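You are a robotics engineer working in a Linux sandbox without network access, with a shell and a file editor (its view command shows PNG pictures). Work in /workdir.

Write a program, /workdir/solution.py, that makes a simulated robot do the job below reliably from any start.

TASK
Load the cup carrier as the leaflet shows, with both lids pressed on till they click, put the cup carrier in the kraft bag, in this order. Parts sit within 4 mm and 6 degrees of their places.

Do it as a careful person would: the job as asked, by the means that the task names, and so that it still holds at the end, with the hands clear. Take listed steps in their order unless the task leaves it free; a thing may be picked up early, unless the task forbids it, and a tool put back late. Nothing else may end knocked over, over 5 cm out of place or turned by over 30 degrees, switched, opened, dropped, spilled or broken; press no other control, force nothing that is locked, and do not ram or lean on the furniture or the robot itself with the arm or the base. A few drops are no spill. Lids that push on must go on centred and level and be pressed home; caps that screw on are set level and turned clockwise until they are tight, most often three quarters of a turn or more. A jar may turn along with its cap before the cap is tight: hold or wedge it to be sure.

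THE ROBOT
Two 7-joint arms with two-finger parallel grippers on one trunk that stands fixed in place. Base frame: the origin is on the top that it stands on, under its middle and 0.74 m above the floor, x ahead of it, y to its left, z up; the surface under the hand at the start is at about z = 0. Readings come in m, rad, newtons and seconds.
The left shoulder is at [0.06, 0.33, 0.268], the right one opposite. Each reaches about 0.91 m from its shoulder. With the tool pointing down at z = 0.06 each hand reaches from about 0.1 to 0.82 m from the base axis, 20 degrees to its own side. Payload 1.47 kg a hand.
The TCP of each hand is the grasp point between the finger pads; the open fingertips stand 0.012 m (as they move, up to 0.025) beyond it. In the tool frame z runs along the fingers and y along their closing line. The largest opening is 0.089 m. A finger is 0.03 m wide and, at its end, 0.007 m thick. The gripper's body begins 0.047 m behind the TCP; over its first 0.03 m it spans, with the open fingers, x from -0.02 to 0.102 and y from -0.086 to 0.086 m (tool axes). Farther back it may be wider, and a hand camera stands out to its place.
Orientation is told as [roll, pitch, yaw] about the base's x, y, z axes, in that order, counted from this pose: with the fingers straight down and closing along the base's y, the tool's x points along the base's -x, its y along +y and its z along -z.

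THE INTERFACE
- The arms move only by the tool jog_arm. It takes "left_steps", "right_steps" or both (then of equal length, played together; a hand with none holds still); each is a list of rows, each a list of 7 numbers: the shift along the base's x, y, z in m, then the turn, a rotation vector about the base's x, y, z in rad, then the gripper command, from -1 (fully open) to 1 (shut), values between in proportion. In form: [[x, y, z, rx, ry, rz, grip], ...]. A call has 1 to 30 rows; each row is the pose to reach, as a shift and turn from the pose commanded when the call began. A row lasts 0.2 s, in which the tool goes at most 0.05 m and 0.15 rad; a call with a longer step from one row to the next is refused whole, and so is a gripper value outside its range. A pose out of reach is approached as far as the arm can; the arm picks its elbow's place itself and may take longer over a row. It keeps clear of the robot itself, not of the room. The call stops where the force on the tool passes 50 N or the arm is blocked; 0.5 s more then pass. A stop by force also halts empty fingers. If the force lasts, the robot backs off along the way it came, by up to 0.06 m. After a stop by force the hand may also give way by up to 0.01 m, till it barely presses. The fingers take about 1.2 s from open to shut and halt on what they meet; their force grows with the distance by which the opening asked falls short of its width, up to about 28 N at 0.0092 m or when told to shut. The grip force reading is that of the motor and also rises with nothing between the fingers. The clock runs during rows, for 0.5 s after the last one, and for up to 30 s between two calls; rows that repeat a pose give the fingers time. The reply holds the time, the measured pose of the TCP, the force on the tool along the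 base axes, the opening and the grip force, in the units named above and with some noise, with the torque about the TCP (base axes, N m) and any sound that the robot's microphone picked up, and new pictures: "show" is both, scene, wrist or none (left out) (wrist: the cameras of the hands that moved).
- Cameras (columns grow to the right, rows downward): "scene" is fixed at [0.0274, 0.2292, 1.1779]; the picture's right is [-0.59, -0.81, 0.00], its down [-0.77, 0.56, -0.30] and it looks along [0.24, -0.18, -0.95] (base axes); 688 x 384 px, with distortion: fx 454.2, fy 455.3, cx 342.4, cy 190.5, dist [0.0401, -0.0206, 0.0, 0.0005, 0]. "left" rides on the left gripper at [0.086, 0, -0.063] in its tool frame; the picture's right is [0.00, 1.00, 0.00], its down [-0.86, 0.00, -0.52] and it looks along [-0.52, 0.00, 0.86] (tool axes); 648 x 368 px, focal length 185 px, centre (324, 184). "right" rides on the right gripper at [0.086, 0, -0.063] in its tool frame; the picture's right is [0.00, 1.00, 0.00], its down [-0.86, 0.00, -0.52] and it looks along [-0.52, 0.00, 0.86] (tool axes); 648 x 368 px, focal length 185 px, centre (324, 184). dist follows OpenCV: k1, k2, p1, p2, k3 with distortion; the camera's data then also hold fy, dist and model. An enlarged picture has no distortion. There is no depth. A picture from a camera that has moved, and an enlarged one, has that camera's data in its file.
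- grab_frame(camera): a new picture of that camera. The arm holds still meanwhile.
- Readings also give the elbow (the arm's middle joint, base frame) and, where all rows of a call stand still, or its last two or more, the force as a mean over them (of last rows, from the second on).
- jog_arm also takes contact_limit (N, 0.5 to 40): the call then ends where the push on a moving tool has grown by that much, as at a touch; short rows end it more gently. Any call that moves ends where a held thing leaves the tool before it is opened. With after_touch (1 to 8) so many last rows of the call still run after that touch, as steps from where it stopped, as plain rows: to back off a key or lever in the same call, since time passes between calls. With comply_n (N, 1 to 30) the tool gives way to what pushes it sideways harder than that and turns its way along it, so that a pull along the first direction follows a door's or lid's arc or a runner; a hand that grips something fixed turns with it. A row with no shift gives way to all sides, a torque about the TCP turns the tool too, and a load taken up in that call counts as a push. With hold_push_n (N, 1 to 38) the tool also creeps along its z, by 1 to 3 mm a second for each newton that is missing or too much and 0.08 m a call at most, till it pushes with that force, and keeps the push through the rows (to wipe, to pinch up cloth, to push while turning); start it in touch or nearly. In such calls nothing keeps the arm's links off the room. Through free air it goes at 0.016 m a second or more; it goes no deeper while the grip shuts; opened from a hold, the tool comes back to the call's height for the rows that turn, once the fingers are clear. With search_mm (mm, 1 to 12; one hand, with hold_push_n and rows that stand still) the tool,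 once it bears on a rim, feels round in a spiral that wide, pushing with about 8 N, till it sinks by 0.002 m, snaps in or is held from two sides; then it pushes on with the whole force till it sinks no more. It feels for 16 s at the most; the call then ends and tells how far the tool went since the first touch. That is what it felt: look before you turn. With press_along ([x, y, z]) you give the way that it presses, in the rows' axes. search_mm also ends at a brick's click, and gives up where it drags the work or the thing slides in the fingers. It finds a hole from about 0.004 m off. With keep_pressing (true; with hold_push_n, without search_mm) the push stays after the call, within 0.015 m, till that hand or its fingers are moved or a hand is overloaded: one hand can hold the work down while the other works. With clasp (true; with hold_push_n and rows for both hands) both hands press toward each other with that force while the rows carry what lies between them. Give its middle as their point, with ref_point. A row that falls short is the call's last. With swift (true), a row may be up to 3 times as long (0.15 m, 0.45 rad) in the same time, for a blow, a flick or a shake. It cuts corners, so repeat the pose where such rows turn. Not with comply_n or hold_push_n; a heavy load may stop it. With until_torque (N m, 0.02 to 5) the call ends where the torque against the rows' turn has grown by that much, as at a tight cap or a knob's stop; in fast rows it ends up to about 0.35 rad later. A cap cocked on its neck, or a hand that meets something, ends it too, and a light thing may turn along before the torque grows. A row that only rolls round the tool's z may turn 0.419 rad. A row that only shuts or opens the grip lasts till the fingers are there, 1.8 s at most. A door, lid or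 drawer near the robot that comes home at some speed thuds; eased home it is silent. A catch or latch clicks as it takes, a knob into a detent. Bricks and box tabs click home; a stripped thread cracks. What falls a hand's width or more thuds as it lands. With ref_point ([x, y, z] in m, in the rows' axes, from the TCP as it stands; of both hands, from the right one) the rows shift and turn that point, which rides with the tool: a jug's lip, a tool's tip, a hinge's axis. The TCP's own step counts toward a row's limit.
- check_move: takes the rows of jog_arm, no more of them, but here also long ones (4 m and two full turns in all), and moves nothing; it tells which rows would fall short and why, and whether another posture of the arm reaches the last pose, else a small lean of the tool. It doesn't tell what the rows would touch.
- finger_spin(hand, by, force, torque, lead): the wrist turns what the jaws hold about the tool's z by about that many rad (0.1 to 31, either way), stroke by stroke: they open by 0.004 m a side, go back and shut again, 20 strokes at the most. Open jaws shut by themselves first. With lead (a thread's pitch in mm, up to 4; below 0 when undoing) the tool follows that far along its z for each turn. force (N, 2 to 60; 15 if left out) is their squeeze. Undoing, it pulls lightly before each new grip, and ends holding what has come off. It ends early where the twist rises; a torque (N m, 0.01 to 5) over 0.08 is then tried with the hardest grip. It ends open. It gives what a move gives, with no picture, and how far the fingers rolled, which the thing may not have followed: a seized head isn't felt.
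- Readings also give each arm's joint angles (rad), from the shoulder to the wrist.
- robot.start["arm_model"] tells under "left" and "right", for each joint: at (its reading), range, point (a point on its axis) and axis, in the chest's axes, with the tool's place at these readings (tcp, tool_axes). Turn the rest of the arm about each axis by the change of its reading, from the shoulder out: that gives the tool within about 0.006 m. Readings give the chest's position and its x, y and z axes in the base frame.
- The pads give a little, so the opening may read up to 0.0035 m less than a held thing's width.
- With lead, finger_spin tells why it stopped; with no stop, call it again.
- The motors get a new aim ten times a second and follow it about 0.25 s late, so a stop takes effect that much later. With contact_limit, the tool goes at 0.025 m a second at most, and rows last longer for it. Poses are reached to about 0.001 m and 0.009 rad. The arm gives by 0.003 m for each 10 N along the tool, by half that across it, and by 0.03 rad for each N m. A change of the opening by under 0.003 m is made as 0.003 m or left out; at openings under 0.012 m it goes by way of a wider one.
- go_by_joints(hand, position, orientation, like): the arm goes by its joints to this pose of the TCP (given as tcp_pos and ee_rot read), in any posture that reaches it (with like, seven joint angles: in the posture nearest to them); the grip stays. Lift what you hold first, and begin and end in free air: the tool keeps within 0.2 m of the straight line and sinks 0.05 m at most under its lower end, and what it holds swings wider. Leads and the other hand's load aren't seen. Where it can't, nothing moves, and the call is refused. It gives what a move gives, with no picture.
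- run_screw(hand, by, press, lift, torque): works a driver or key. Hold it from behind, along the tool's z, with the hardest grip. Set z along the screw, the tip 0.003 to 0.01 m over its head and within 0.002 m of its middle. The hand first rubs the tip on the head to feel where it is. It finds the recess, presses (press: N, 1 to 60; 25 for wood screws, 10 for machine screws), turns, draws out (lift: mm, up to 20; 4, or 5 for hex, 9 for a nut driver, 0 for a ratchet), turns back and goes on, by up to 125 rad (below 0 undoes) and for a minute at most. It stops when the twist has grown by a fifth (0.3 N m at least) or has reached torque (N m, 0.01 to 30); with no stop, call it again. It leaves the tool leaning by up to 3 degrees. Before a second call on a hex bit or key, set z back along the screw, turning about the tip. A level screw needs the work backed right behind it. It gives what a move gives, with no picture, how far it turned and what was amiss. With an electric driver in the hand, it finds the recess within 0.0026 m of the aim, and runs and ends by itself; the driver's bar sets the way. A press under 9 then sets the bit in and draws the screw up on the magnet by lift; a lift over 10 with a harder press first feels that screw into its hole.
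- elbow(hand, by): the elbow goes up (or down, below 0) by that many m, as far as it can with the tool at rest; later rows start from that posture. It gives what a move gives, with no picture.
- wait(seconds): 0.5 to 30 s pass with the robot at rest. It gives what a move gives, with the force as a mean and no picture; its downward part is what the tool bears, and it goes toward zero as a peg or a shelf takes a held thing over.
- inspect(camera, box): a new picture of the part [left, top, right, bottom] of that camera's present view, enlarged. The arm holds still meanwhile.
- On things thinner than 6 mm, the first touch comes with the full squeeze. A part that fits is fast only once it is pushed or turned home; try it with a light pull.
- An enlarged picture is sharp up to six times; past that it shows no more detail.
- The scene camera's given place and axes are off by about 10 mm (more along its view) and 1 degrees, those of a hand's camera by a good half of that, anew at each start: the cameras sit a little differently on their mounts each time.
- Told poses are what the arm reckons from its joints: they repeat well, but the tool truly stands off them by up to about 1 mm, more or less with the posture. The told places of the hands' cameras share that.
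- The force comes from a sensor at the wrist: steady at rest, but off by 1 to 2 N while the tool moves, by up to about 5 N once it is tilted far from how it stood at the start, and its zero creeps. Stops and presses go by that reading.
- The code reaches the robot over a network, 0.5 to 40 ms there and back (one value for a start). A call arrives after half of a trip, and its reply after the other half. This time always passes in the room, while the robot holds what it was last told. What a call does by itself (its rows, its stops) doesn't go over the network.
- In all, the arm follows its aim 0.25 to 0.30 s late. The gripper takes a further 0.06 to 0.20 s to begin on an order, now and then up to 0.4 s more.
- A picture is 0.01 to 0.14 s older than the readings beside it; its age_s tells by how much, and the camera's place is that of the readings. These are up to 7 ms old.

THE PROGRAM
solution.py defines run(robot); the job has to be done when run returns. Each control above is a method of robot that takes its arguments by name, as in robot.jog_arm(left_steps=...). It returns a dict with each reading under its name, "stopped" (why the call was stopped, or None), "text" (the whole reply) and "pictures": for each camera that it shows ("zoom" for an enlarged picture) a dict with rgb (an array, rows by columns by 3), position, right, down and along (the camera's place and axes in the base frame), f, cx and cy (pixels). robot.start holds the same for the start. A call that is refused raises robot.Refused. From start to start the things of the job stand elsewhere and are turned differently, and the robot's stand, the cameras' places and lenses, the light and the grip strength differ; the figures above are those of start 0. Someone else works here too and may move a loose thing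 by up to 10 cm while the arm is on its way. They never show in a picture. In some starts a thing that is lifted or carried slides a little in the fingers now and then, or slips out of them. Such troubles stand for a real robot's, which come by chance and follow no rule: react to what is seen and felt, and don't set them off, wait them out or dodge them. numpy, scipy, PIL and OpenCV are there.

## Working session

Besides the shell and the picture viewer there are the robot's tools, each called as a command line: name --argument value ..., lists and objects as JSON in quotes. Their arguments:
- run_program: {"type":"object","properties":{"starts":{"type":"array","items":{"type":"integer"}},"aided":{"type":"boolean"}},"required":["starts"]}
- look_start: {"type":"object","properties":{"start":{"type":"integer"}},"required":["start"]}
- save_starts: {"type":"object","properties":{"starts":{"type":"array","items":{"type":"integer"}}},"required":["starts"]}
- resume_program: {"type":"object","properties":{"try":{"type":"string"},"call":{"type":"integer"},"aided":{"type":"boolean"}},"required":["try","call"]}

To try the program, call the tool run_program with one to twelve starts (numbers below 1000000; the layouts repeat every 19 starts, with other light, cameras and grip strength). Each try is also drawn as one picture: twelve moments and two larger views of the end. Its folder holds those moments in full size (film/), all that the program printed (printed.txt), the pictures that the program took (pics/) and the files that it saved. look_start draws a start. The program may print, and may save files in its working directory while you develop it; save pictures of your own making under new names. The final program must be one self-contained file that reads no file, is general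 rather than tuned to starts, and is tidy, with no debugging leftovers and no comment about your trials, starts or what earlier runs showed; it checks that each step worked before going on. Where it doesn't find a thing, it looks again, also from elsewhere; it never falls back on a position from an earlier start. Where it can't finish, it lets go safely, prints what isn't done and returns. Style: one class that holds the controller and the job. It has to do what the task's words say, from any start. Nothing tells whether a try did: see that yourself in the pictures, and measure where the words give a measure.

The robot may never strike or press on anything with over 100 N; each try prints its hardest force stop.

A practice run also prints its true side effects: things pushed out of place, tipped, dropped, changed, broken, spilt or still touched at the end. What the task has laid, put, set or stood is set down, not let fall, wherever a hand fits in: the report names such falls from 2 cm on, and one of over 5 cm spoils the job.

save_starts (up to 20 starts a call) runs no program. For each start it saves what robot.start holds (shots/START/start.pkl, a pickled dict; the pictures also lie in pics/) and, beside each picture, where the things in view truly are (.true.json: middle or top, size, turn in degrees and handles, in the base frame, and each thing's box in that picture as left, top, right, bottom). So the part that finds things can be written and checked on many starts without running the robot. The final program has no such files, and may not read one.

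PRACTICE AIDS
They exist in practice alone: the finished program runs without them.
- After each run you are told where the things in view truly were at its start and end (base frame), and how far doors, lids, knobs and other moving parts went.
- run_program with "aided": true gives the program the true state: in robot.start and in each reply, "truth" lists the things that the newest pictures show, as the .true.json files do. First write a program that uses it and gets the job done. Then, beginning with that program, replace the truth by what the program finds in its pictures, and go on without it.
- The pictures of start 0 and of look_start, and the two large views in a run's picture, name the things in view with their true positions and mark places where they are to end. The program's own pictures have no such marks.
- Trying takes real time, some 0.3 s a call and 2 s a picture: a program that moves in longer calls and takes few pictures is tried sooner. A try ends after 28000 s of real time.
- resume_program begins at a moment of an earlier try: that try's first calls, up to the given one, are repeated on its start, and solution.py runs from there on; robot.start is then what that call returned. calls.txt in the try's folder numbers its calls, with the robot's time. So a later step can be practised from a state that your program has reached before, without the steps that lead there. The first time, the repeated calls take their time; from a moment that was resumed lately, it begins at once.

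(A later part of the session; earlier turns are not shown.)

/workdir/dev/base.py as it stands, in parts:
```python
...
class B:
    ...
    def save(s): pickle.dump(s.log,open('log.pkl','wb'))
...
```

run_program --starts '[180,181]' --aided true

```text
start 180: the program ran to its end; ended at 566 s after 410 calls; force stops 0; side effects: none; picture: runs/081_start180/film.png
truly, at the start (base frame, m): cup carrier middle [0.32, -0.163, 0.089], turned -18.0 degrees; black tea cup middle [0.13, 0.096, 0.058], turned 106.0 degrees; syrup vial middle [0.466, 0.288, 0.035], turned -145.0 degrees; green tea cup middle [0.272, 0.108, 0.058], turned 107.0 degrees; syrup vial middle [0.485, 0.233, 0.035], turned -135.0 degrees; paper-wrapped straw middle [0.317, 0.228, 0.08], turned -90.0 degrees; paper-wrapped straw middle [0.267, 0.228, 0.08], turned -90.0 degrees; napkin bundle middle [0.192, 0.228, 0.05], turned -180.0 degrees; sip lid middle [0.352, 0.336, 0.01], turned -130.0 degrees; sip lid middle [0.027, 0.226, 0.01], turned 107.0 degrees; kraft bag middle [0.259, -0.41, 0.075]
truly, at the end (base frame, m): cup carrier middle [0.267, -0.41, 0.089], turned -90.0 degrees; black tea cup middle [0.25, -0.358, 0.07], turned -135.0 degrees; syrup vial middle [0.305, -0.459, 0.047], turned 141.0 degrees; green tea cup middle [0.25, -0.463, 0.07], turned -13.0 degrees; syrup vial middle [0.304, -0.361, 0.047], turned -120.0 degrees; paper-wrapped straw middle [0.303, -0.491, 0.087], turned -180.0 degrees; paper-wrapped straw middle [0.303, -0.33, 0.087], turned -89.0 degrees; napkin bundle middle [0.305, -0.41, 0.057], turned -90.0 degrees; sip lid middle [0.25, -0.463, 0.132], turned 50.0 degrees; sip lid middle [0.25, -0.358, 0.132], turned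 135.0 degrees; kraft bag middle [0.255, -0.412, 0.07]
find again bag 350

start 181: the program ran to its end; ended at 629 s after 448 calls; force stops 0; side effects: none; picture: runs/081_start181/film.png
truly, at the start (base frame, m): cup carrier middle [0.189, -0.148, 0.089], turned 74.0 degrees; black tea cup middle [0.345, -0.001, 0.058], turned 6.0 degrees; syrup vial middle [0.166, 0.313, 0.035], turned 154.0 degrees; green tea cup middle [0.413, 0.236, 0.058], turned 28.0 degrees; syrup vial middle [0.106, 0.05, 0.035], turned 164.0 degrees; paper-wrapped straw middle [0.293, 0.249, 0.08], turned -85.0 degrees; paper-wrapped straw middle [0.243, 0.245, 0.08], turned -85.0 degrees; napkin bundle middle [0.168, 0.238, 0.05], turned -175.0 degrees; sip lid middle [0.326, 0.11, 0.01], turned 15.0 degrees; sip lid middle [0.396, 0.383, 0.01], turned -28.0 degrees; kraft bag middle [0.259, -0.41, 0.075]
truly, at the end (base frame, m): cup carrier middle [0.269, -0.41, 0.089], turned -90.0 degrees; black tea cup middle [0.25, -0.359, 0.07], turned 47.0 degrees; syrup vial middle [0.306, -0.361, 0.047], turned 169.0 degrees; green tea cup middle [0.252, -0.463, 0.07], turned -119.0 degrees; syrup vial middle [0.306, -0.459, 0.047], turned 74.0 degrees; paper-wrapped straw middle [0.305, -0.329, 0.087], turned -75.0 degrees; paper-wrapped straw middle [0.305, -0.49, 0.087], turned 49.0 degrees; napkin bundle middle [0.307, -0.41, 0.057], turned -90.0 degrees; sip lid middle [0.25, -0.359, 0.132], turned 76.0 degrees; sip lid middle [0.252, -0.463, 0.132], turned 3.0 degrees; kraft bag middle [0.257, -0.412, 0.071]
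find again cup 213
find again bag 388
```

```bash
cd /workdir && cat > solution.py <<'E'
def run(robot):
    print(robot.start["text"][:900])
    r = robot.grab_frame(camera="left")
    print([(t["name"], t["centre"], t.get("tilt")) for t in r.get("truth", []) if "cup" in t["name"] or "vial" in t["name"]])
    robot.grab_frame(camera="scene")
E
```

```text
(no output)
```

resume_program --try "080_start180" --call 187 --aided true

```text
start 180: the program ran to its end; ended at 283 s after 2 calls; force stops 0; side effects: none; picture: runs/082_start180/film.png
truly, at the start (base frame, m): cup carrier middle [0.32, -0.163, 0.089], turned -18.0 degrees; black tea cup middle [0.13, 0.096, 0.058], turned 106.0 degrees; syrup vial middle [0.466, 0.288, 0.035], turned -145.0 degrees; green tea cup middle [0.272, 0.108, 0.058], turned 107.0 degrees; syrup vial middle [0.485, 0.233, 0.035], turned -135.0 degrees; paper-wrapped straw middle [0.317, 0.228, 0.08], turned -90.0 degrees; paper-wrapped straw middle [0.267, 0.228, 0.08], turned -90.0 degrees; napkin bundle middle [0.192, 0.228, 0.05], turned -180.0 degrees; sip lid middle [0.352, 0.336, 0.01], turned -130.0 degrees; sip lid middle [0.027, 0.226, 0.01], turned 107.0 degrees; kraft bag middle [0.259, -0.41, 0.075]
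truly, at the end (base frame, m): cup carrier middle [0.32, -0.164, 0.089], turned -18.0 degrees; black tea cup middle [0.13, 0.096, 0.058], turned 106.0 degrees; syrup vial middle [0.378, -0.144, 0.047], turned -148.0 degrees; green tea cup middle [0.272, 0.107, 0.058], turned 107.0 degrees; syrup vial middle [0.284, 0.165, 0.011], turned -2.0 degrees; paper-wrapped straw middle [0.317, 0.228, 0.08], turned -90.0 degrees; paper-wrapped straw middle [0.267, 0.228, 0.08], turned -90.0 degrees; napkin bundle middle [0.192, 0.228, 0.05], turned -180.0 degrees; sip lid middle [0.352, 0.336, 0.01], turned -130.0 degrees; sip lid middle [0.027, 0.226, 0.01], turned 107.0 degrees; kraft bag middle [0.259, -0.41, 0.075]; straw stand middle [0.242, 0.228, 0.02], turned -180.0 degrees; leaflet middle [0.564, -0.063, 0.133], turned -85.0 degrees
time: 282.7
left_tcp_pos: [0.2722, 0.1075, 0.1162]
left_ee_rot: [-0.002, 0.0, -2.876]
left_contact_force: [0.5, -1.1, 0.0]
left_ft_torque: [0.16, 0.07, -0.01]
left_grip_width: 0.082
left_gripper_force: 0.1
left_joint angles: [0.812, -0.375, -0.003, 2.763, -0.003, 0.756, 1.077]
left_elbow: [0.02, 0.3729, 0.5599]
right_tcp_pos: [-0.2703, -0.4474, 0.5001]
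right_ee_rot: [0.0, 0.0, 2.217]
right_contact_force: [-0.1, 0.1, -0.2]
right_ft_torque: [-0.01, -0.01, 0.01]
right_grip_width: 0.0888
right_gripper_force: 0.1
right_joint angles: [-2.672, -0.265, -0.094, 1.511, -0.026, 1.894, -1.847]
right_elbow: [0.0809, -0.3139, 0.5639]
left joints allow a turn about the tool's z of: [4.887, -2.793]
chest position: [-0.0002, -0.0001, 0.2682]
chest axes: [[1.0, 0.0, 0.0], [0.0, 1.0, 0.0], [0.0, 0.0, 1.0]]
[('cup carrier', [0.32, -0.164, 0.089], 0), ('black tea cup', [0.13, 0.096, 0.058], 0), ('syrup vial', [0.378, -0.144, 0.047], 0), ('green tea cup', [0.272, 0.107, 0.058], 0), ('syrup vial', [0.284, 0.165, 0.011], 90)]
```

resume_program --try "080_start180" --call 188 --aided true

```text
start 180: the program ran to its end; ended at 284 s after 2 calls; force stops 0; side effects: iced tea is still touched; picture: runs/083_start180/film.png
truly, at the start (base frame, m): cup carrier middle [0.32, -0.163, 0.089], turned -18.0 degrees; black tea cup middle [0.13, 0.096, 0.058], turned 106.0 degrees; syrup vial middle [0.466, 0.288, 0.035], turned -145.0 degrees; green tea cup middle [0.272, 0.108, 0.058], turned 107.0 degrees; syrup vial middle [0.485, 0.233, 0.035], turned -135.0 degrees; paper-wrapped straw middle [0.317, 0.228, 0.08], turned -90.0 degrees; paper-wrapped straw middle [0.267, 0.228, 0.08], turned -90.0 degrees; napkin bundle middle [0.192, 0.228, 0.05], turned -180.0 degrees; sip lid middle [0.352, 0.336, 0.01], turned -130.0 degrees; sip lid middle [0.027, 0.226, 0.01], turned 107.0 degrees; kraft bag middle [0.259, -0.41, 0.075]
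truly, at the end (base frame, m): cup carrier middle [0.32, -0.164, 0.089], turned -18.0 degrees; black tea cup middle [0.13, 0.096, 0.058], turned 106.0 degrees; syrup vial middle [0.378, -0.144, 0.047], turned -148.0 degrees; green tea cup middle [0.272, 0.107, 0.058], turned 107.0 degrees; syrup vial middle [0.284, 0.165, 0.011], turned -2.0 degrees; paper-wrapped straw middle [0.317, 0.228, 0.08], turned -90.0 degrees; paper-wrapped straw middle [0.267, 0.228, 0.08], turned -90.0 degrees; napkin bundle middle [0.192, 0.228, 0.05], turned -180.0 degrees; sip lid middle [0.352, 0.336, 0.01], turned -130.0 degrees; sip lid middle [0.027, 0.226, 0.01], turned 107.0 degrees; kraft bag middle [0.259, -0.41, 0.075]; straw stand middle [0.242, 0.228, 0.02], turned -180.0 degrees; leaflet middle [0.564, -0.063, 0.133], turned -85.0 degrees
time: 284.2
left_tcp_pos: [0.2722, 0.1075, 0.1162]
left_ee_rot: [-0.002, 0.0, -2.876]
left_contact_force: [0.1, -1.2, 0.1]
left_mean force: [0.25, -1.12, 0.26]
left_ft_torque: [0.15, 0.04, 0.0]
left_grip_width: 0.0592
left_gripper_force: 27.6
left_joint angles: [0.813, -0.375, -0.003, 2.763, -0.002, 0.756, 1.077]
left_elbow: [0.0199, 0.3731, 0.5599]
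right_tcp_pos: [-0.2701, -0.4477, 0.5002]
right_ee_rot: [0.0, 0.0, 2.217]
right_contact_force: [0.0, -0.1, -0.2]
right_mean force: [0.03, -0.02, -0.17]
right_ft_torque: [0.01, 0.0, 0.01]
right_grip_width: 0.0888
right_gripper_force: 0.1
right_joint angles: [-2.672, -0.265, -0.094, 1.511, -0.026, 1.894, -1.847]
right_elbow: [0.0811, -0.314, 0.5641]
left joints allow a turn about the tool's z of: [4.887, -2.793]
chest position: [-0.0002, -0.0001, 0.2682]
chest axes: [[1.0, 0.0, 0.0], [0.0, 1.0, 0.0], [0.0, 0.0, 1.0]]
[('cup carrier', [0.32, -0.164, 0.089], 0), ('black tea cup', [0.13, 0.096, 0.058], 0), ('syrup vial', [0.378, -0.144, 0.047], 0), ('green tea cup', [0.272, 0.107, 0.058], 0), ('syrup vial', [0.284, 0.165, 0.011], 90)]
```

resume_program --try "080_start180" --call 189 --aided true

```text
start 180: the program ran to its end; ended at 287 s after 2 calls; force stops 0; side effects: iced tea is still touched; picture: runs/084_start180/film.png
truly, at the start (base frame, m): cup carrier middle [0.32, -0.163, 0.089], turned -18.0 degrees; black tea cup middle [0.13, 0.096, 0.058], turned 106.0 degrees; syrup vial middle [0.466, 0.288, 0.035], turned -145.0 degrees; green tea cup middle [0.272, 0.108, 0.058], turned 107.0 degrees; syrup vial middle [0.485, 0.233, 0.035], turned -135.0 degrees; paper-wrapped straw middle [0.317, 0.228, 0.08], turned -90.0 degrees; paper-wrapped straw middle [0.267, 0.228, 0.08], turned -90.0 degrees; napkin bundle middle [0.192, 0.228, 0.05], turned -180.0 degrees; sip lid middle [0.352, 0.336, 0.01], turned -130.0 degrees; sip lid middle [0.027, 0.226, 0.01], turned 107.0 degrees; kraft bag middle [0.259, -0.41, 0.075]
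truly, at the end (base frame, m): cup carrier middle [0.32, -0.164, 0.089], turned -18.0 degrees; black tea cup middle [0.13, 0.096, 0.058], turned 106.0 degrees; syrup vial middle [0.378, -0.144, 0.047], turned -148.0 degrees; green tea cup middle [0.272, 0.107, 0.249], turned 107.0 degrees; syrup vial middle [0.284, 0.166, 0.011], turned -3.0 degrees; paper-wrapped straw middle [0.317, 0.229, 0.08], turned -90.0 degrees; paper-wrapped straw middle [0.267, 0.229, 0.08], turned -90.0 degrees; napkin bundle middle [0.192, 0.228, 0.05], turned -179.0 degrees; sip lid middle [0.352, 0.336, 0.01], turned -130.0 degrees; sip lid middle [0.027, 0.226, 0.01], turned 107.0 degrees; kraft bag middle [0.259, -0.41, 0.075]; straw stand middle [0.242, 0.228, 0.02], turned -179.0 degrees; leaflet middle [0.564, -0.063, 0.133], turned -85.0 degrees
time: 286.8
left_tcp_pos: [0.2721, 0.1075, 0.3077]
left_ee_rot: [-0.003, -0.002, -2.876]
left_contact_force: [0.3, -1.0, -2.5]
left_ft_torque: [0.16, 0.05, 0.0]
left_grip_width: 0.0592
left_gripper_force: 28.2
left_joint angles: [0.803, -0.586, 0.005, 2.34, 0.002, 1.391, 1.072]
left_elbow: [-0.022, 0.4149, 0.5409]
right_tcp_pos: [-0.2703, -0.4474, 0.5001]
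right_ee_rot: [0.0, 0.0, 2.217]
right_contact_force: [0.1, 0.0, -0.2]
right_ft_torque: [0.0, 0.01, 0.01]
right_grip_width: 0.0888
right_gripper_force: 0.1
right_joint angles: [-2.672, -0.265, -0.094, 1.511, -0.026, 1.894, -1.847]
right_elbow: [0.0809, -0.3139, 0.5639]
left joints allow a turn about the tool's z of: [5.411, -2.793]
chest position: [-0.0002, -0.0001, 0.2682]
chest axes: [[1.0, 0.0, 0.0], [0.0, 1.0, 0.0], [0.0, 0.0, 1.0]]
[('cup carrier', [0.32, -0.164, 0.089], 0), ('black tea cup', [0.13, 0.096, 0.058], 0), ('syrup vial', [0.378, -0.144, 0.047], 0), ('green tea cup', [0.272, 0.107, 0.249], 0), ('syrup vial', [0.284, 0.166, 0.011], 90)]
```

```bash
cd /workdir && cp dev/solution_run080.py solution.py && python - <<'E'
import glob,re
for d in sorted(glob.glob('runs/080_*')):
    L=[l.split() for l in open(d+'/calls.txt')]
    s=''.join({'go_by_joints':'G','wait':'w','grab_frame':'f','inspect':'i','jog_arm':'j'}.get(l[3],'?') for l in L)
    print(d,len(s),[(m.start()+1,L[m.start()][1],m.group().count('f')) for m in re.finditer(r'(G+wfi+){3,}',s)])
E
```

```text
runs/080_start180 577 [(138, '203.2', 10), (191, '290.0', 5), (219, '341.8', 5), (476, '709.6', 6)]
runs/080_start181 542 [(299, '395.6', 6), (351, '452.0', 5), (463, '599.2', 6)]
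runs/080_start182 472 [(272, '375.2', 5), (390, '517.7', 6)]
runs/080_start183 484 [(383, '573.4', 6)]
runs/080_start184 480 [(376, '564.3', 6)]
runs/080_start185 458 [(364, '508.6', 6)]
runs/080_start186 408 [(341, '444.3', 6)]
runs/080_start187 429 [(362, '474.3', 6)]
runs/080_start188 435 [(370, '538.0', 6)]
runs/080_start189 413 [(350, '472.7', 6)]
```

View /workdir/runs/080_start181/film.png

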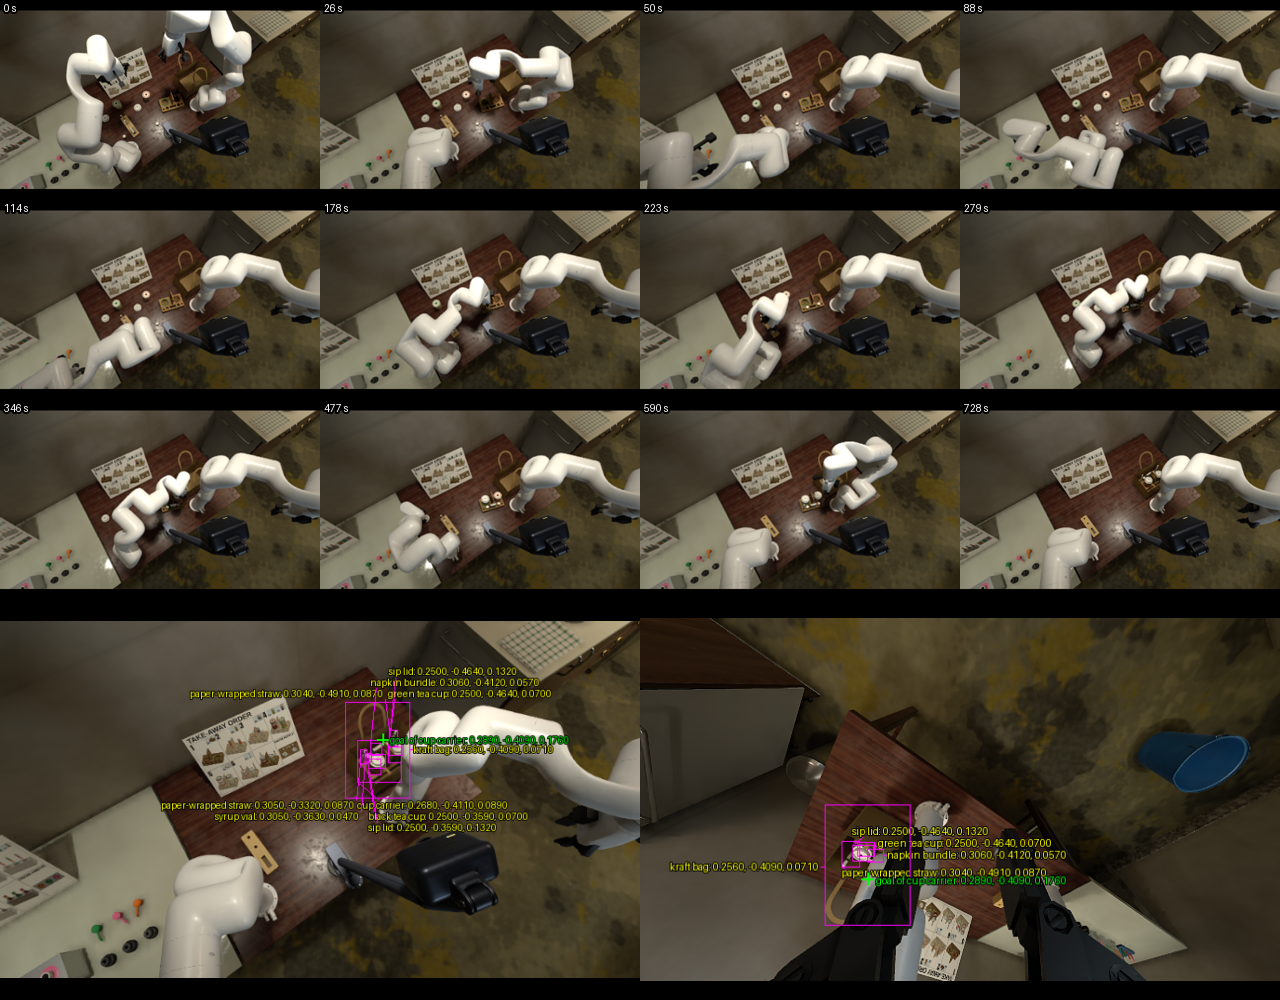

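look_start --start 180

```text
time: 0.0
left_tcp_pos: [0.3639, 0.145, 0.5105]
left_ee_rot: [0.0, 0.0, 0.002]
left_contact_force: [0.0, 0.0, 0.0]
left_ft_torque: [0.0, 0.0, 0.0]
left_grip_width: 0.0888
left_gripper_force: 0.0
left_joint angles: [1.222, -0.269, -0.503, 1.438, -0.136, 1.937, -2.454]
left_elbow: [0.0719, 0.3701, 0.563]
right_tcp_pos: [0.2946, -0.126, 0.5625]
right_ee_rot: [-0.002, 0.0, -0.002]
right_contact_force: [0.0, 0.0, 0.0]
right_ft_torque: [0.0, 0.0, 0.0]
right_grip_width: 0.0888
right_gripper_force: 0.0
right_joint angles: [0.749, -0.236, -0.023, 1.26, -0.007, 2.117, -2.417]
right_elbow: [0.0481, -0.3428, 0.5649]
chest position: [-0.0002, -0.0001, 0.2682]
chest axes: [[1.0, 0.0, 0.0], [0.0, 1.0, 0.0], [0.0, 0.0, 1.0]]
pictures: runs/085_start180/pics/000_scene.png, runs/085_start180/pics/000_right.png, runs/085_start180/pics/000_left.png
```

look_start --start 181

```text
time: 0.0
left_tcp_pos: [0.3695, 0.1297, 0.4912]
left_ee_rot: [0.002, 0.002, -0.002]
left_contact_force: [0.0, 0.0, 0.0]
left_ft_torque: [0.0, 0.0, 0.0]
left_grip_width: 0.0888
left_gripper_force: 0.0
left_joint angles: [1.061, -0.243, -0.377, 1.499, -0.093, 1.869, -2.477]
left_elbow: [0.0658, 0.359, 0.564]
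right_tcp_pos: [0.2766, -0.1612, 0.5771]
right_ee_rot: [0.0, 0.0, 0.0]
right_contact_force: [0.0, 0.0, 0.0]
right_ft_torque: [0.0, 0.0, 0.0]
right_grip_width: 0.0888
right_gripper_force: 0.1
right_joint angles: [0.904, -0.307, -0.15, 1.258, -0.056, 2.185, -2.412]
right_elbow: [0.0421, -0.3649, 0.5632]
chest position: [0.0, -0.0, 0.2681]
chest axes: [[1.0, 0.0, 0.0], [0.0, 1.0, 0.0], [0.0, 0.0, 1.0]]
pictures: runs/086_start181/pics/000_scene.png, runs/086_start181/pics/000_right.png, runs/086_start181/pics/000_left.png
```

```bash
cd /workdir && python - <<'E'
from PIL import Image, ImageDraw
import glob,os,json
def pics(d):
    L=[l.split() for l in open(d+'/calls.txt')]
    shots=[int(l[0]) for l in L if l[3] in('grab_frame','inspect')]
    files=[f for f in sorted(glob.glob(d+'/pics/*.png')) if not os.path.basename(f).startswith('000')]
    return list(zip(shots,files))
rows=[('runs/080_start181',280,312),('runs/080_start181',335,368),('runs/080_start182',255,290)]
W,H=400,227
im=Image.new('RGB',(W*4,H*6))
for r,(d,a,b) in enumerate(rows):
    P=[(c,f) for c,f in pics(d) if a<=c<=b and 'zoom' not in f][:8]
    for i,(c,f) in enumerate(P):
        p=Image.open(f).convert('RGB').resize((W,H))
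        ImageDraw.Draw(p).text((4,4),d[-3:]+' call %d'%c,fill=(255,255,0))
        im.paste(p,((i%4)*W,(2*r+i//4)*H))
im.save('/tmp/m181.png')
E
awk '$1>=283 && $1<=300' runs/080_start181/calls.txt | tr '\n' ';'; echo;  awk '$1>=335 && $1<=352' runs/080_start181/calls.txt | tr '\n' ';'; echo; awk '$1>=256 && $1<=273' runs/080_start182/calls.txt | tr '\n' ';'
```

```text
283 379.4 s jog_arm;284 380.4 s wait;285 381.1 s jog_arm;286 381.9 s jog_arm;287 382.6 s jog_arm;288 383.6 s wait;289 385.2 s jog_arm;290 386.2 s wait;291 387.0 s jog_arm;292 388.5 s jog_arm;293 390.2 s go_by_joints;294 391.2 s wait;295 391.3 s grab_frame;296 391.3 s inspect;297 391.4 s inspect;298 392.4 s jog_arm;299 395.6 s go_by_joints;300 396.6 s wait;
335 432.7 s wait;336 432.8 s grab_frame;337 432.8 s inspect;338 434.6 s jog_arm;339 438.1 s go_by_joints;340 439.1 s wait;341 439.1 s grab_frame;342 439.2 s inspect;343 441.5 s jog_arm;344 442.6 s wait;345 442.6 s grab_frame;346 442.6 s inspect;347 445.0 s jog_arm;348 446.6 s jog_arm;349 448.1 s jog_arm;350 449.4 s jog_arm;351 452.0 s go_by_joints;352 453.0 s wait;
256 357.0 s wait;257 357.7 s jog_arm;258 359.1 s jog_arm;259 360.4 s jog_arm;260 361.4 s wait;261 361.5 s grab_frame;262 361.5 s inspect;263 363.7 s jog_arm;264 365.7 s go_by_joints;265 366.7 s wait;266 366.8 s grab_frame;267 366.8 s inspect;268 369.2 s jog_arm;269 370.2 s wait;270 370.2 s grab_frame;271 372.1 s jog_arm;272 375.2 s go_by_joints;273 376.2 s wait;
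```

View /tmp/m181.png

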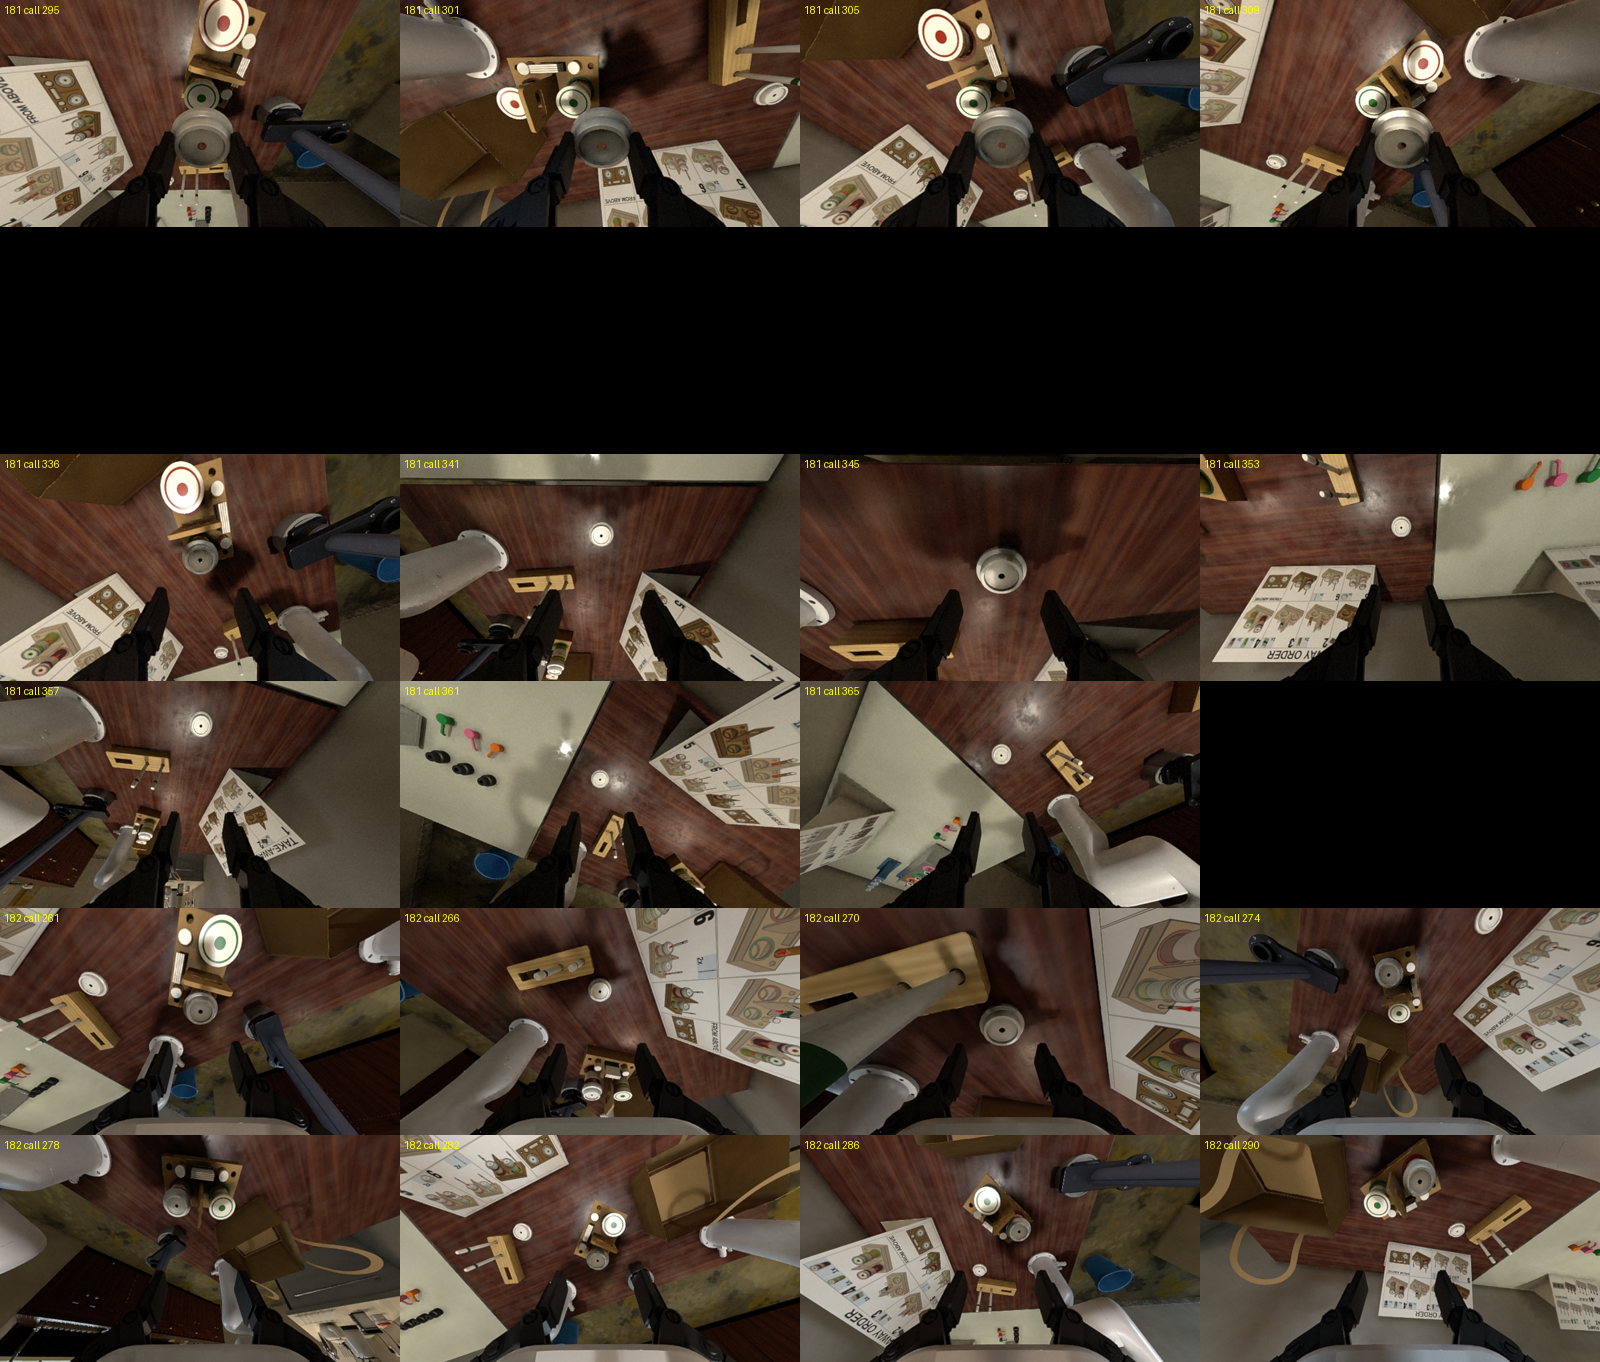

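```bash
cd /workdir && awk '$1>=225 && $1<=338' runs/080_start181/calls.txt | awk '{printf "%s:%s ", $1, substr($4,1,4)}'; echo; grep -n "" runs/081_start181/trace.txt | awk -F: '{print}' | sed -n '/ 19[0-9] /,/ 33[0-9] /p' | cut -c1-220 | head -120
```

```text
225:insp 226:jog_ 227:go_b 228:wait 229:grab 230:insp 231:jog_ 232:wait 233:grab 234:insp 235:jog_ 236:jog_ 237:jog_ 238:go_b 239:wait 240:grab 241:insp 242:insp 243:jog_ 244:jog_ 245:jog_ 246:wait 247:jog_ 248:wait 249:jog_ 250:jog_ 251:jog_ 252:wait 253:jog_ 254:wait 255:jog_ 256:jog_ 257:jog_ 258:wait 259:jog_ 260:wait 261:jog_ 262:jog_ 263:jog_ 264:wait 265:jog_ 266:wait 267:jog_ 268:jog_ 269:jog_ 270:wait 271:jog_ 272:wait 273:jog_ 274:jog_ 275:jog_ 276:wait 277:jog_ 278:wait 279:jog_ 280:jog_ 281:jog_ 282:wait 283:jog_ 284:wait 285:jog_ 286:jog_ 287:jog_ 288:wait 289:jog_ 290:wait 291:jog_ 292:jog_ 293:go_b 294:wait 295:grab 296:insp 297:insp 298:jog_ 299:go_b 300:wait 301:grab 302:insp 303:go_b 304:wait 305:grab 306:insp 307:go_b 308:wait 309:grab 310:insp 311:go_b 312:wait 313:grab 314:insp 315:go_b 316:wait 317:grab 318:insp 319:go_b 320:wait 321:grab 322:insp 323:insp 324:jog_ 325:jog_ 326:jog_ 327:wait 328:jog_ 329:wait 330:jog_ 331:wait 332:jog_ 333:jog_ 334:jog_ 335:wait 336:grab 337:insp 338:jog_ 
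15: 131   192    fit#15 zoom vial q 0.59 n 73 d [-0.1  0.1 -0.1] [ 0.  0. -0.] err [ 0.   0.3 -0.1] tilt 0.0/0
16: 134   198 PUT vial carrier width 0.0216
17: 140   205    fit#20 zoom carrier q 0.80 n 272 d [ 0.6  0.2 -0.8] [-0.  -0.   0.1] err [-0.3  1.1 -1.3] tilt 0.0/0
18: 141   205    fit#21 HELD vial q 0.72 d [ 0.9 -0.  -1.5] [-0.  -0.8  0. ] err [-1.3  0.   0.9] tilt 0.8/0
19: 144   211    jog_arm stopped in row 10 (left hand): the force on the tool changed by as much as was asked; the commanded pose now l [] [ 140.7 -184.4   92.4] [-0.5, 0.5, 0.2] 0.0216
20: 149   216    fit#25 zoom vial q 0.74 n 45 d [-0.2 -0.1  0.3] [ 0.  -0.2 -0. ] err [0.1 1.  0.3] tilt 0.2/0
21: 149   216   done [-49.1  36.   12.3] lean 0.2
22: 149   216   snap#2 advance napkin
23: 149   216 TAKE napkin left lean 34 margins 0.60 0.43 [168.4 238.6   5.3] -> carrier
24: 154   223    fit#28 multi napkin q 0.70 err [-0.1  0.9 -0.7] tilt 0.6/0
25: 158   226    fit#31 multi napkin q 0.66 err [ 0.   1.3 -0.7] tilt 0.1/0
26: 161   233 PUT napkin carrier width 0.0468
27: 165   237    fit#36 zoom carrier q 0.83 n 227 d [ 0.4 -0.1 -0.7] [-0. -0. -0.] err [-0.5  1.2 -1.2] tilt 0.0/0
28: 166   237    fit#37 HELD napkin q 0.84 d [ 1.5 -0.2 -2.7] [ 0.  -1.2 -0. ] err [-0.7  0.5  0.5] tilt 1.0/0
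29: 169   242    jog_arm stopped in row 10 (left hand): the force on the tool changed by as much as was asked; the commanded pose now l [] [ 152.6 -136.4  115.1] [-0.9, 0.7, 1.0] 0.0468
30: 174   247    fit#41 multi napkin q 0.75 err [-0.1 -0.1 -1.1] tilt 0.4/0
31: 174   247   done [-0.8 36.2 10.9] lean 0.4
32: 174   247   snap#3 advance cup
33: 174   247 TAKE cup left lean 0 margins 1.00 0.89 [344.8  -0.3   0. ] -> carrier
34: 179   252    fit#46 zoom cup q 0.95 n 159 d [0.1 0.1 0. ] [-0.   0.   0.2] err [-0.4  0.4 -0.5] tilt 0.0/0
35: 183   256    fit#51 zoom cup q 0.87 n 195 d [ 0.1  0.1 -0.1] [-0.  0. -0.] err [-0.6  0.2 -0.6] tilt 0.0/0
36: 186   262 PUT cup carrier width 0.0592
37: 191   271    fit#54 zoom carrier q 0.73 n 250 d [ 0.2  0.5 -1.5] [-0.   0.   0.1] err [ 0.   1.7 -2. ] tilt 0.0/0
38: 192   271    fit#55 HELD cup q 0.67 d [ 0.1 -0.4 -0.4] [0.  0.4 0. ] err [-0.3  1.1  0.1] tilt 0.6/0
39: 195   277    jog_arm stopped in row 11 (left hand): the force on the tool changed by as much as was asked; the commanded pose now l [] [ 191.9 -200.   129.4] [-0.4, 0.9, -2.5] 0.0588
40: 200   281    fit#58 zoom cup q 0.91 n 165 d [0.9 0.1 0. ] [0.2 0.3 0. ] err [-0.3  1.3  0.5] tilt 0.4/0
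41: 200   281   done [-51.1 -17.9  12. ] lean 0.4
42: 200   281   snap#4 advance cup
43: 200   281 TAKE cup left lean 0 margins 1.00 1.00 [413.2 236.4   0. ] -> carrier
44: 205   290    fit#63 zoom cup q 0.93 n 157 d [-0.  -0.1  0.7] [-0.  -0.   0.3] err [ 0.2 -0.2  0.2] tilt 0.0/0
45: 209   293    fit#67 zoom cup q 0.82 n 195 d [-0.  -0.1  0.1] [-0.  -0.   0.2] err [ 0.1 -0.2 -0.4] tilt 0.0/0
46: 212   299    jog_arm stopped in row 5 (left hand): the held thing left the tool; the commanded pose is now the measured one [] [413.  236.  202.3] [-0.9, 0.7, -0.4] 0.048
47: 212   299   MISSING ['cup']
48: 213   300 FIND AGAIN cup
49: 233   317   snap#5 search cup
50: 233   317   search 0.78 (array([395. , 240.1,   0. ]), '0') 7s
51: 233   317   found True [-18.    4.2  -0. ] err [ 0.   0.1 -0.5] tilt 0.0/0 [([0.192, -0.202, 0.069], 0), ([0.395, 0.24, 0.058], 0)]
52: 233   317   snap#6 advance cup
53: 233   317 TAKE cup left lean 0 margins 1.00 1.00 [395.  240.1   0. ] -> carrier
54: 238   330    fit#72 zoom cup q 0.74 n 157 d [-0.   0.  -0.1] [ 0.  -0.   0.1] err [-0.  -0.  -0.6] tilt 0.0/0
55: 242   333    fit#77 zoom cup q 0.78 n 195 d [0.  0.  0.1] [ 0.  -0.  -0.1] err [-0.3 -0.2 -0.4] tilt 0.0/0
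56: 245   340 PUT cup carrier width 0.0588
57: 249   344    fit#79 zoom carrier q 0.85 n 118 d [-0.2 -0.3 -2.4] [ 0.  0. -0.] err [-0.1  1.1 -2.9] tilt 0.0/0
58: 250   344    fit#80 HELD cup q 0.65 d [ 0.5 -0.2 -1. ] [-0.   0.1  0. ] err [-0.4  1.   0.4] tilt 0.3/0
59: 253   350    jog_arm stopped in row 11 (left hand): the force on the tool changed by as much as was asked; the commanded pose now l [] [ 220.  -101.6  128.8] [-0.8, 0.7, -2.5] 0.0588
60: 258   355    fit#82 zoom cup q 0.92 n 163 d [0.4 1.4 0.7] [0.3 0.1 0. ] err [0.1 1.2 1.2] tilt 0.3/0
61: 258   355   done [ 53.2 -17.3  12.7] lean 0.3
62: 258   355   snap#7 advance lid
63: 258   355 TAKE lid left lean 0 margins 1.00 0.78 [325.8 110.7   0. ] -> cup
64: 263   360    fit#86 zoom lid q 0.66 n 121 d [ 0.1 -0.  -0.2] [ 0. -0.  0.] err [-0.7  0.6 -0.2] tilt 0.0/0
65: 267   363    fit#89 zoom lid q 0.75 n 125 d [0.5 0.5 0.8] [ 0. -0.  0.] err [-0.6  0.6  0.8] tilt 0.0/0
66: 270   370 PUT lid cup width 0.0524
67: 274   374    fit#91 zoom cup q 0.94 n 145 d [0.1 0.6 0.7] [-0.3 -0.3  0. ] err [0.  1.  1.2] tilt 0.0/0
68: 275   374    fit#92 HELD lid q 0.54 d [ 0.4 -0.  -0.6] [-0.   0.3  0. ] err [-0.  -0.   1.1] tilt 0.4/1
69: 282   384    jog_arm None ['heard: snap'] [ 192.1 -204.3  153.2] [-2.4, 4.0, 22.0] 0.0524
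70: 289   389    fit#95 zoom lid q 0.67 n 123 d [ 0.1 -1.5  0.8] [ 0.1 -0.2  0. ] err [-0.4  0.7  1.5] tilt 0.3/0
71: 289   389   done [  1.3   0.6 110.8] lean 0.3
72: 289   389   snap#8 advance lid
73: 289   389 TAKE lid left lean 0 margins 1.00 0.78 [396.2 383.5   0. ] -> cup
74: 294   395    fit#98 zoom lid q 0.78 n 121 d [-0.   0.1 -1.2] [ 0. -0. -0.] err [-0.5 -0.6 -1.2] tilt 0.0/0
75: 298   399    fit#101 zoom lid q 0.74 n 125 d [-0.   0.6  0.8] [ 0.  0. -0.] err [-0.7 -0.1  0.8] tilt 0.0/0
76: 301   406 PUT lid cup width 0.0524
77: 305   409    fit#102 zoom cup q 0.85 n 145 d [ 0.3 -0.4  0.2] [-0.4 -0.2  0. ] err [-0.8  0.6  1.4] tilt 0.1/0
78: 306   409    fit#103 HELD lid q 0.55 d [ 0.2  0.2 -0.3] [-0.   0.6 -0. ] err [-0.1 -0.   0.8] tilt 0.2/1
79: 313   419    jog_arm None [] [ 221.8 -104.9  155.7] [-1.8, 4.5, 21.3] 0.052
80: 314   421    jog_arm None ['heard: snap'] [ 222.3 -106.2  154.8] [-2.0, 4.7, 28.2] 0.052
81: 321   426    fit#104 zoom lid q 0.70 n 123 d [-0.2 -0.6  0.7] [ 0.2 -0.1  0. ] err [-0.5  0.3  1.6] tilt 0.2/0
82: 321   426   done [  0.6  -0.  110.7] lean 0.2
83: 321   426   snap#9 advance straw
84: 321   426 TAKE straw left lean 0 margins 1.00 1.00 [242.6 244.9   5.6] -> carrier
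85: 326   431    fit#106 multi straw q 0.63 err [-0.2  0.3  0.4] tilt 0.5/0
86: 330   435    fit#108 multi straw q 0.70 err [-0.7 -0.1  0.3] tilt 0.1/0
```

View /workdir/runs/085_start180/pics/000_scene.png

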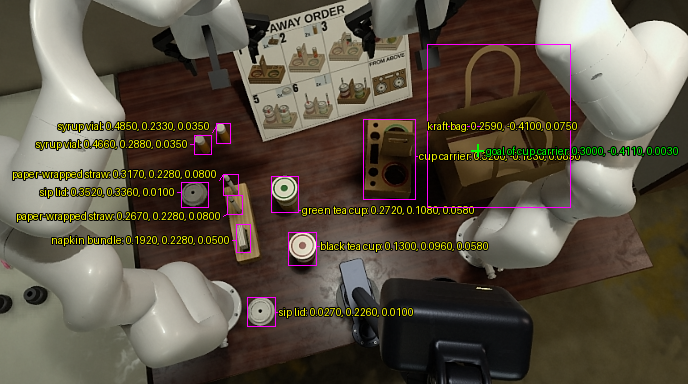

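```bash
cd /workdir && cat > solution.py <<'E'
def run(robot):
    s = robot.start
    print({k: s[k] for k in s if k.startswith("left") and "joint" not in k and "elbow" not in k})
    r = robot.grab_frame(camera="left")
    print([(t["name"], t["centre"], t.get("tilt")) for t in r.get("truth", []) if "cup" in t["name"] or "lid" in t["name"]])
    robot.inspect(camera="left", box=[224, 110, 424, 300])
E
```

```text
(no output)
```

resume_program --try "080_start181" --call 246 --aided true

```text
start 181: the program ran to its end; ended at 342 s after 2 calls; force stops 0; side effects: sip lid is still touched; picture: runs/087_start181/film.png
truly, at the start (base frame, m): cup carrier middle [0.189, -0.148, 0.089], turned 74.0 degrees; black tea cup middle [0.345, -0.001, 0.058], turned 6.0 degrees; syrup vial middle [0.166, 0.313, 0.035], turned 154.0 degrees; green tea cup middle [0.413, 0.236, 0.058], turned 28.0 degrees; syrup vial middle [0.106, 0.05, 0.035], turned 164.0 degrees; paper-wrapped straw middle [0.293, 0.249, 0.08], turned -85.0 degrees; paper-wrapped straw middle [0.243, 0.245, 0.08], turned -85.0 degrees; napkin bundle middle [0.168, 0.238, 0.05], turned -175.0 degrees; sip lid middle [0.326, 0.11, 0.01], turned 15.0 degrees; sip lid middle [0.396, 0.383, 0.01], turned -28.0 degrees; kraft bag middle [0.259, -0.41, 0.075]
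truly, at the end (base frame, m): cup carrier middle [0.19, -0.148, 0.089], turned 74.0 degrees; black tea cup middle [0.192, -0.203, 0.069], turned -144.0 degrees; syrup vial middle [0.141, -0.184, 0.047], turned -27.0 degrees; green tea cup middle [0.221, -0.103, 0.069], turned -153.0 degrees; syrup vial middle [0.169, -0.09, 0.047], turned -123.0 degrees; paper-wrapped straw middle [0.293, 0.249, 0.08], turned -85.0 degrees; paper-wrapped straw middle [0.243, 0.245, 0.08], turned -85.0 degrees; napkin bundle middle [0.153, -0.137, 0.057], turned 74.0 degrees; sip lid middle [0.192, -0.203, 0.137], turned -106.0 degrees; sip lid middle [0.396, 0.383, 0.01], turned -28.0 degrees; kraft bag middle [0.259, -0.41, 0.075]
{'left_tcp_pos': [0.1921, -0.2031, 0.1612], 'left_ee_rot': [0.0, -0.012, 1.801], 'left_contact_force': [-0.6, 0.8, -0.5], 'left_mean force': [-0.77, 0.83, -0.51], 'left_ft_torque': [-0.13, -0.1, 0.0], 'left_grip_width': 0.052, 'left_gripper_force': 27.0}
[('cup carrier', [0.19, -0.148, 0.089], 0), ('black tea cup', [0.192, -0.203, 0.069], 0), ('green tea cup', [0.221, -0.103, 0.069], 0), ('sip lid', [0.192, -0.203, 0.137], 1), ('sip lid', [0.396, 0.383, 0.01], 0)]
```

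resume_program --try "080_start181" --call 248 --aided true

```text
start 181: the program ran to its end; ended at 344 s after 2 calls; force stops 0; side effects: sip lid is still touched; picture: runs/088_start181/film.png
truly, at the start (base frame, m): cup carrier middle [0.189, -0.148, 0.089], turned 74.0 degrees; black tea cup middle [0.345, -0.001, 0.058], turned 6.0 degrees; syrup vial middle [0.166, 0.313, 0.035], turned 154.0 degrees; green tea cup middle [0.413, 0.236, 0.058], turned 28.0 degrees; syrup vial middle [0.106, 0.05, 0.035], turned 164.0 degrees; paper-wrapped straw middle [0.293, 0.249, 0.08], turned -85.0 degrees; paper-wrapped straw middle [0.243, 0.245, 0.08], turned -85.0 degrees; napkin bundle middle [0.168, 0.238, 0.05], turned -175.0 degrees; sip lid middle [0.326, 0.11, 0.01], turned 15.0 degrees; sip lid middle [0.396, 0.383, 0.01], turned -28.0 degrees; kraft bag middle [0.259, -0.41, 0.075]
truly, at the end (base frame, m): cup carrier middle [0.19, -0.148, 0.088], turned 74.0 degrees; black tea cup middle [0.192, -0.203, 0.069], turned -145.0 degrees; syrup vial middle [0.141, -0.184, 0.047], turned -27.0 degrees; green tea cup middle [0.221, -0.103, 0.069], turned -153.0 degrees; syrup vial middle [0.169, -0.09, 0.047], turned -123.0 degrees; paper-wrapped straw middle [0.293, 0.249, 0.08], turned -85.0 degrees; paper-wrapped straw middle [0.243, 0.245, 0.08], turned -85.0 degrees; napkin bundle middle [0.153, -0.137, 0.057], turned 74.0 degrees; sip lid middle [0.192, -0.203, 0.133], turned -106.0 degrees; sip lid middle [0.396, 0.383, 0.01], turned -28.0 degrees; kraft bag middle [0.259, -0.41, 0.075]
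{'left_tcp_pos': [0.1918, -0.2033, 0.1575], 'left_ee_rot': [-0.003, -0.007, 1.801], 'left_contact_force': [-0.2, 0.7, 4.1], 'left_mean force': [-0.4, 0.88, 4.19], 'left_ft_torque': [-0.15, -0.2, 0.0], 'left_grip_width': 0.052, 'left_gripper_force': 27.1}
[('cup carrier', [0.19, -0.148, 0.088], 0), ('black tea cup', [0.192, -0.203, 0.069], 0), ('green tea cup', [0.221, -0.103, 0.069], 0), ('sip lid', [0.192, -0.203, 0.133], 1), ('sip lid', [0.396, 0.383, 0.01], 0)]
```

resume_program --try "080_start181" --call 290 --aided true

```text
start 181: the program ran to its end; ended at 386 s after 2 calls; force stops 0; side effects: sip lid is still touched; picture: runs/089_start181/film.png
truly, at the start (base frame, m): cup carrier middle [0.189, -0.148, 0.089], turned 74.0 degrees; black tea cup middle [0.345, -0.001, 0.058], turned 6.0 degrees; syrup vial middle [0.166, 0.313, 0.035], turned 154.0 degrees; green tea cup middle [0.413, 0.236, 0.058], turned 28.0 degrees; syrup vial middle [0.106, 0.05, 0.035], turned 164.0 degrees; paper-wrapped straw middle [0.293, 0.249, 0.08], turned -85.0 degrees; paper-wrapped straw middle [0.243, 0.245, 0.08], turned -85.0 degrees; napkin bundle middle [0.168, 0.238, 0.05], turned -175.0 degrees; sip lid middle [0.326, 0.11, 0.01], turned 15.0 degrees; sip lid middle [0.396, 0.383, 0.01], turned -28.0 degrees; kraft bag middle [0.259, -0.41, 0.075]
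truly, at the end (base frame, m): cup carrier middle [0.19, -0.149, 0.088], turned 74.0 degrees; black tea cup middle [0.193, -0.205, 0.07], turned -145.0 degrees; syrup vial middle [0.141, -0.185, 0.047], turned -27.0 degrees; green tea cup middle [0.222, -0.104, 0.069], turned -153.0 degrees; syrup vial middle [0.169, -0.091, 0.047], turned -123.0 degrees; paper-wrapped straw middle [0.293, 0.249, 0.08], turned -85.0 degrees; paper-wrapped straw middle [0.243, 0.245, 0.08], turned -85.0 degrees; napkin bundle middle [0.154, -0.138, 0.057], turned 74.0 degrees; sip lid middle [0.195, -0.21, 0.135], turned -106.0 degrees; sip lid middle [0.396, 0.383, 0.01], turned -28.0 degrees; kraft bag middle [0.259, -0.41, 0.075]
{'left_tcp_pos': [0.1947, -0.2112, 0.1597], 'left_ee_rot': [-0.012, -0.011, 1.796], 'left_contact_force': [0.0, 2.3, 8.2], 'left_mean force': [-0.1, 2.47, 8.22], 'left_ft_torque': [0.12, -0.29, 0.03], 'left_grip_width': 0.052, 'left_gripper_force': 27.1}
[('cup carrier', [0.19, -0.149, 0.088], 0), ('black tea cup', [0.193, -0.205, 0.07], 1), ('green tea cup', [0.222, -0.104, 0.069], 0), ('sip lid', [0.195, -0.21, 0.135], 7), ('sip lid', [0.396, 0.383, 0.01], 0)]
```

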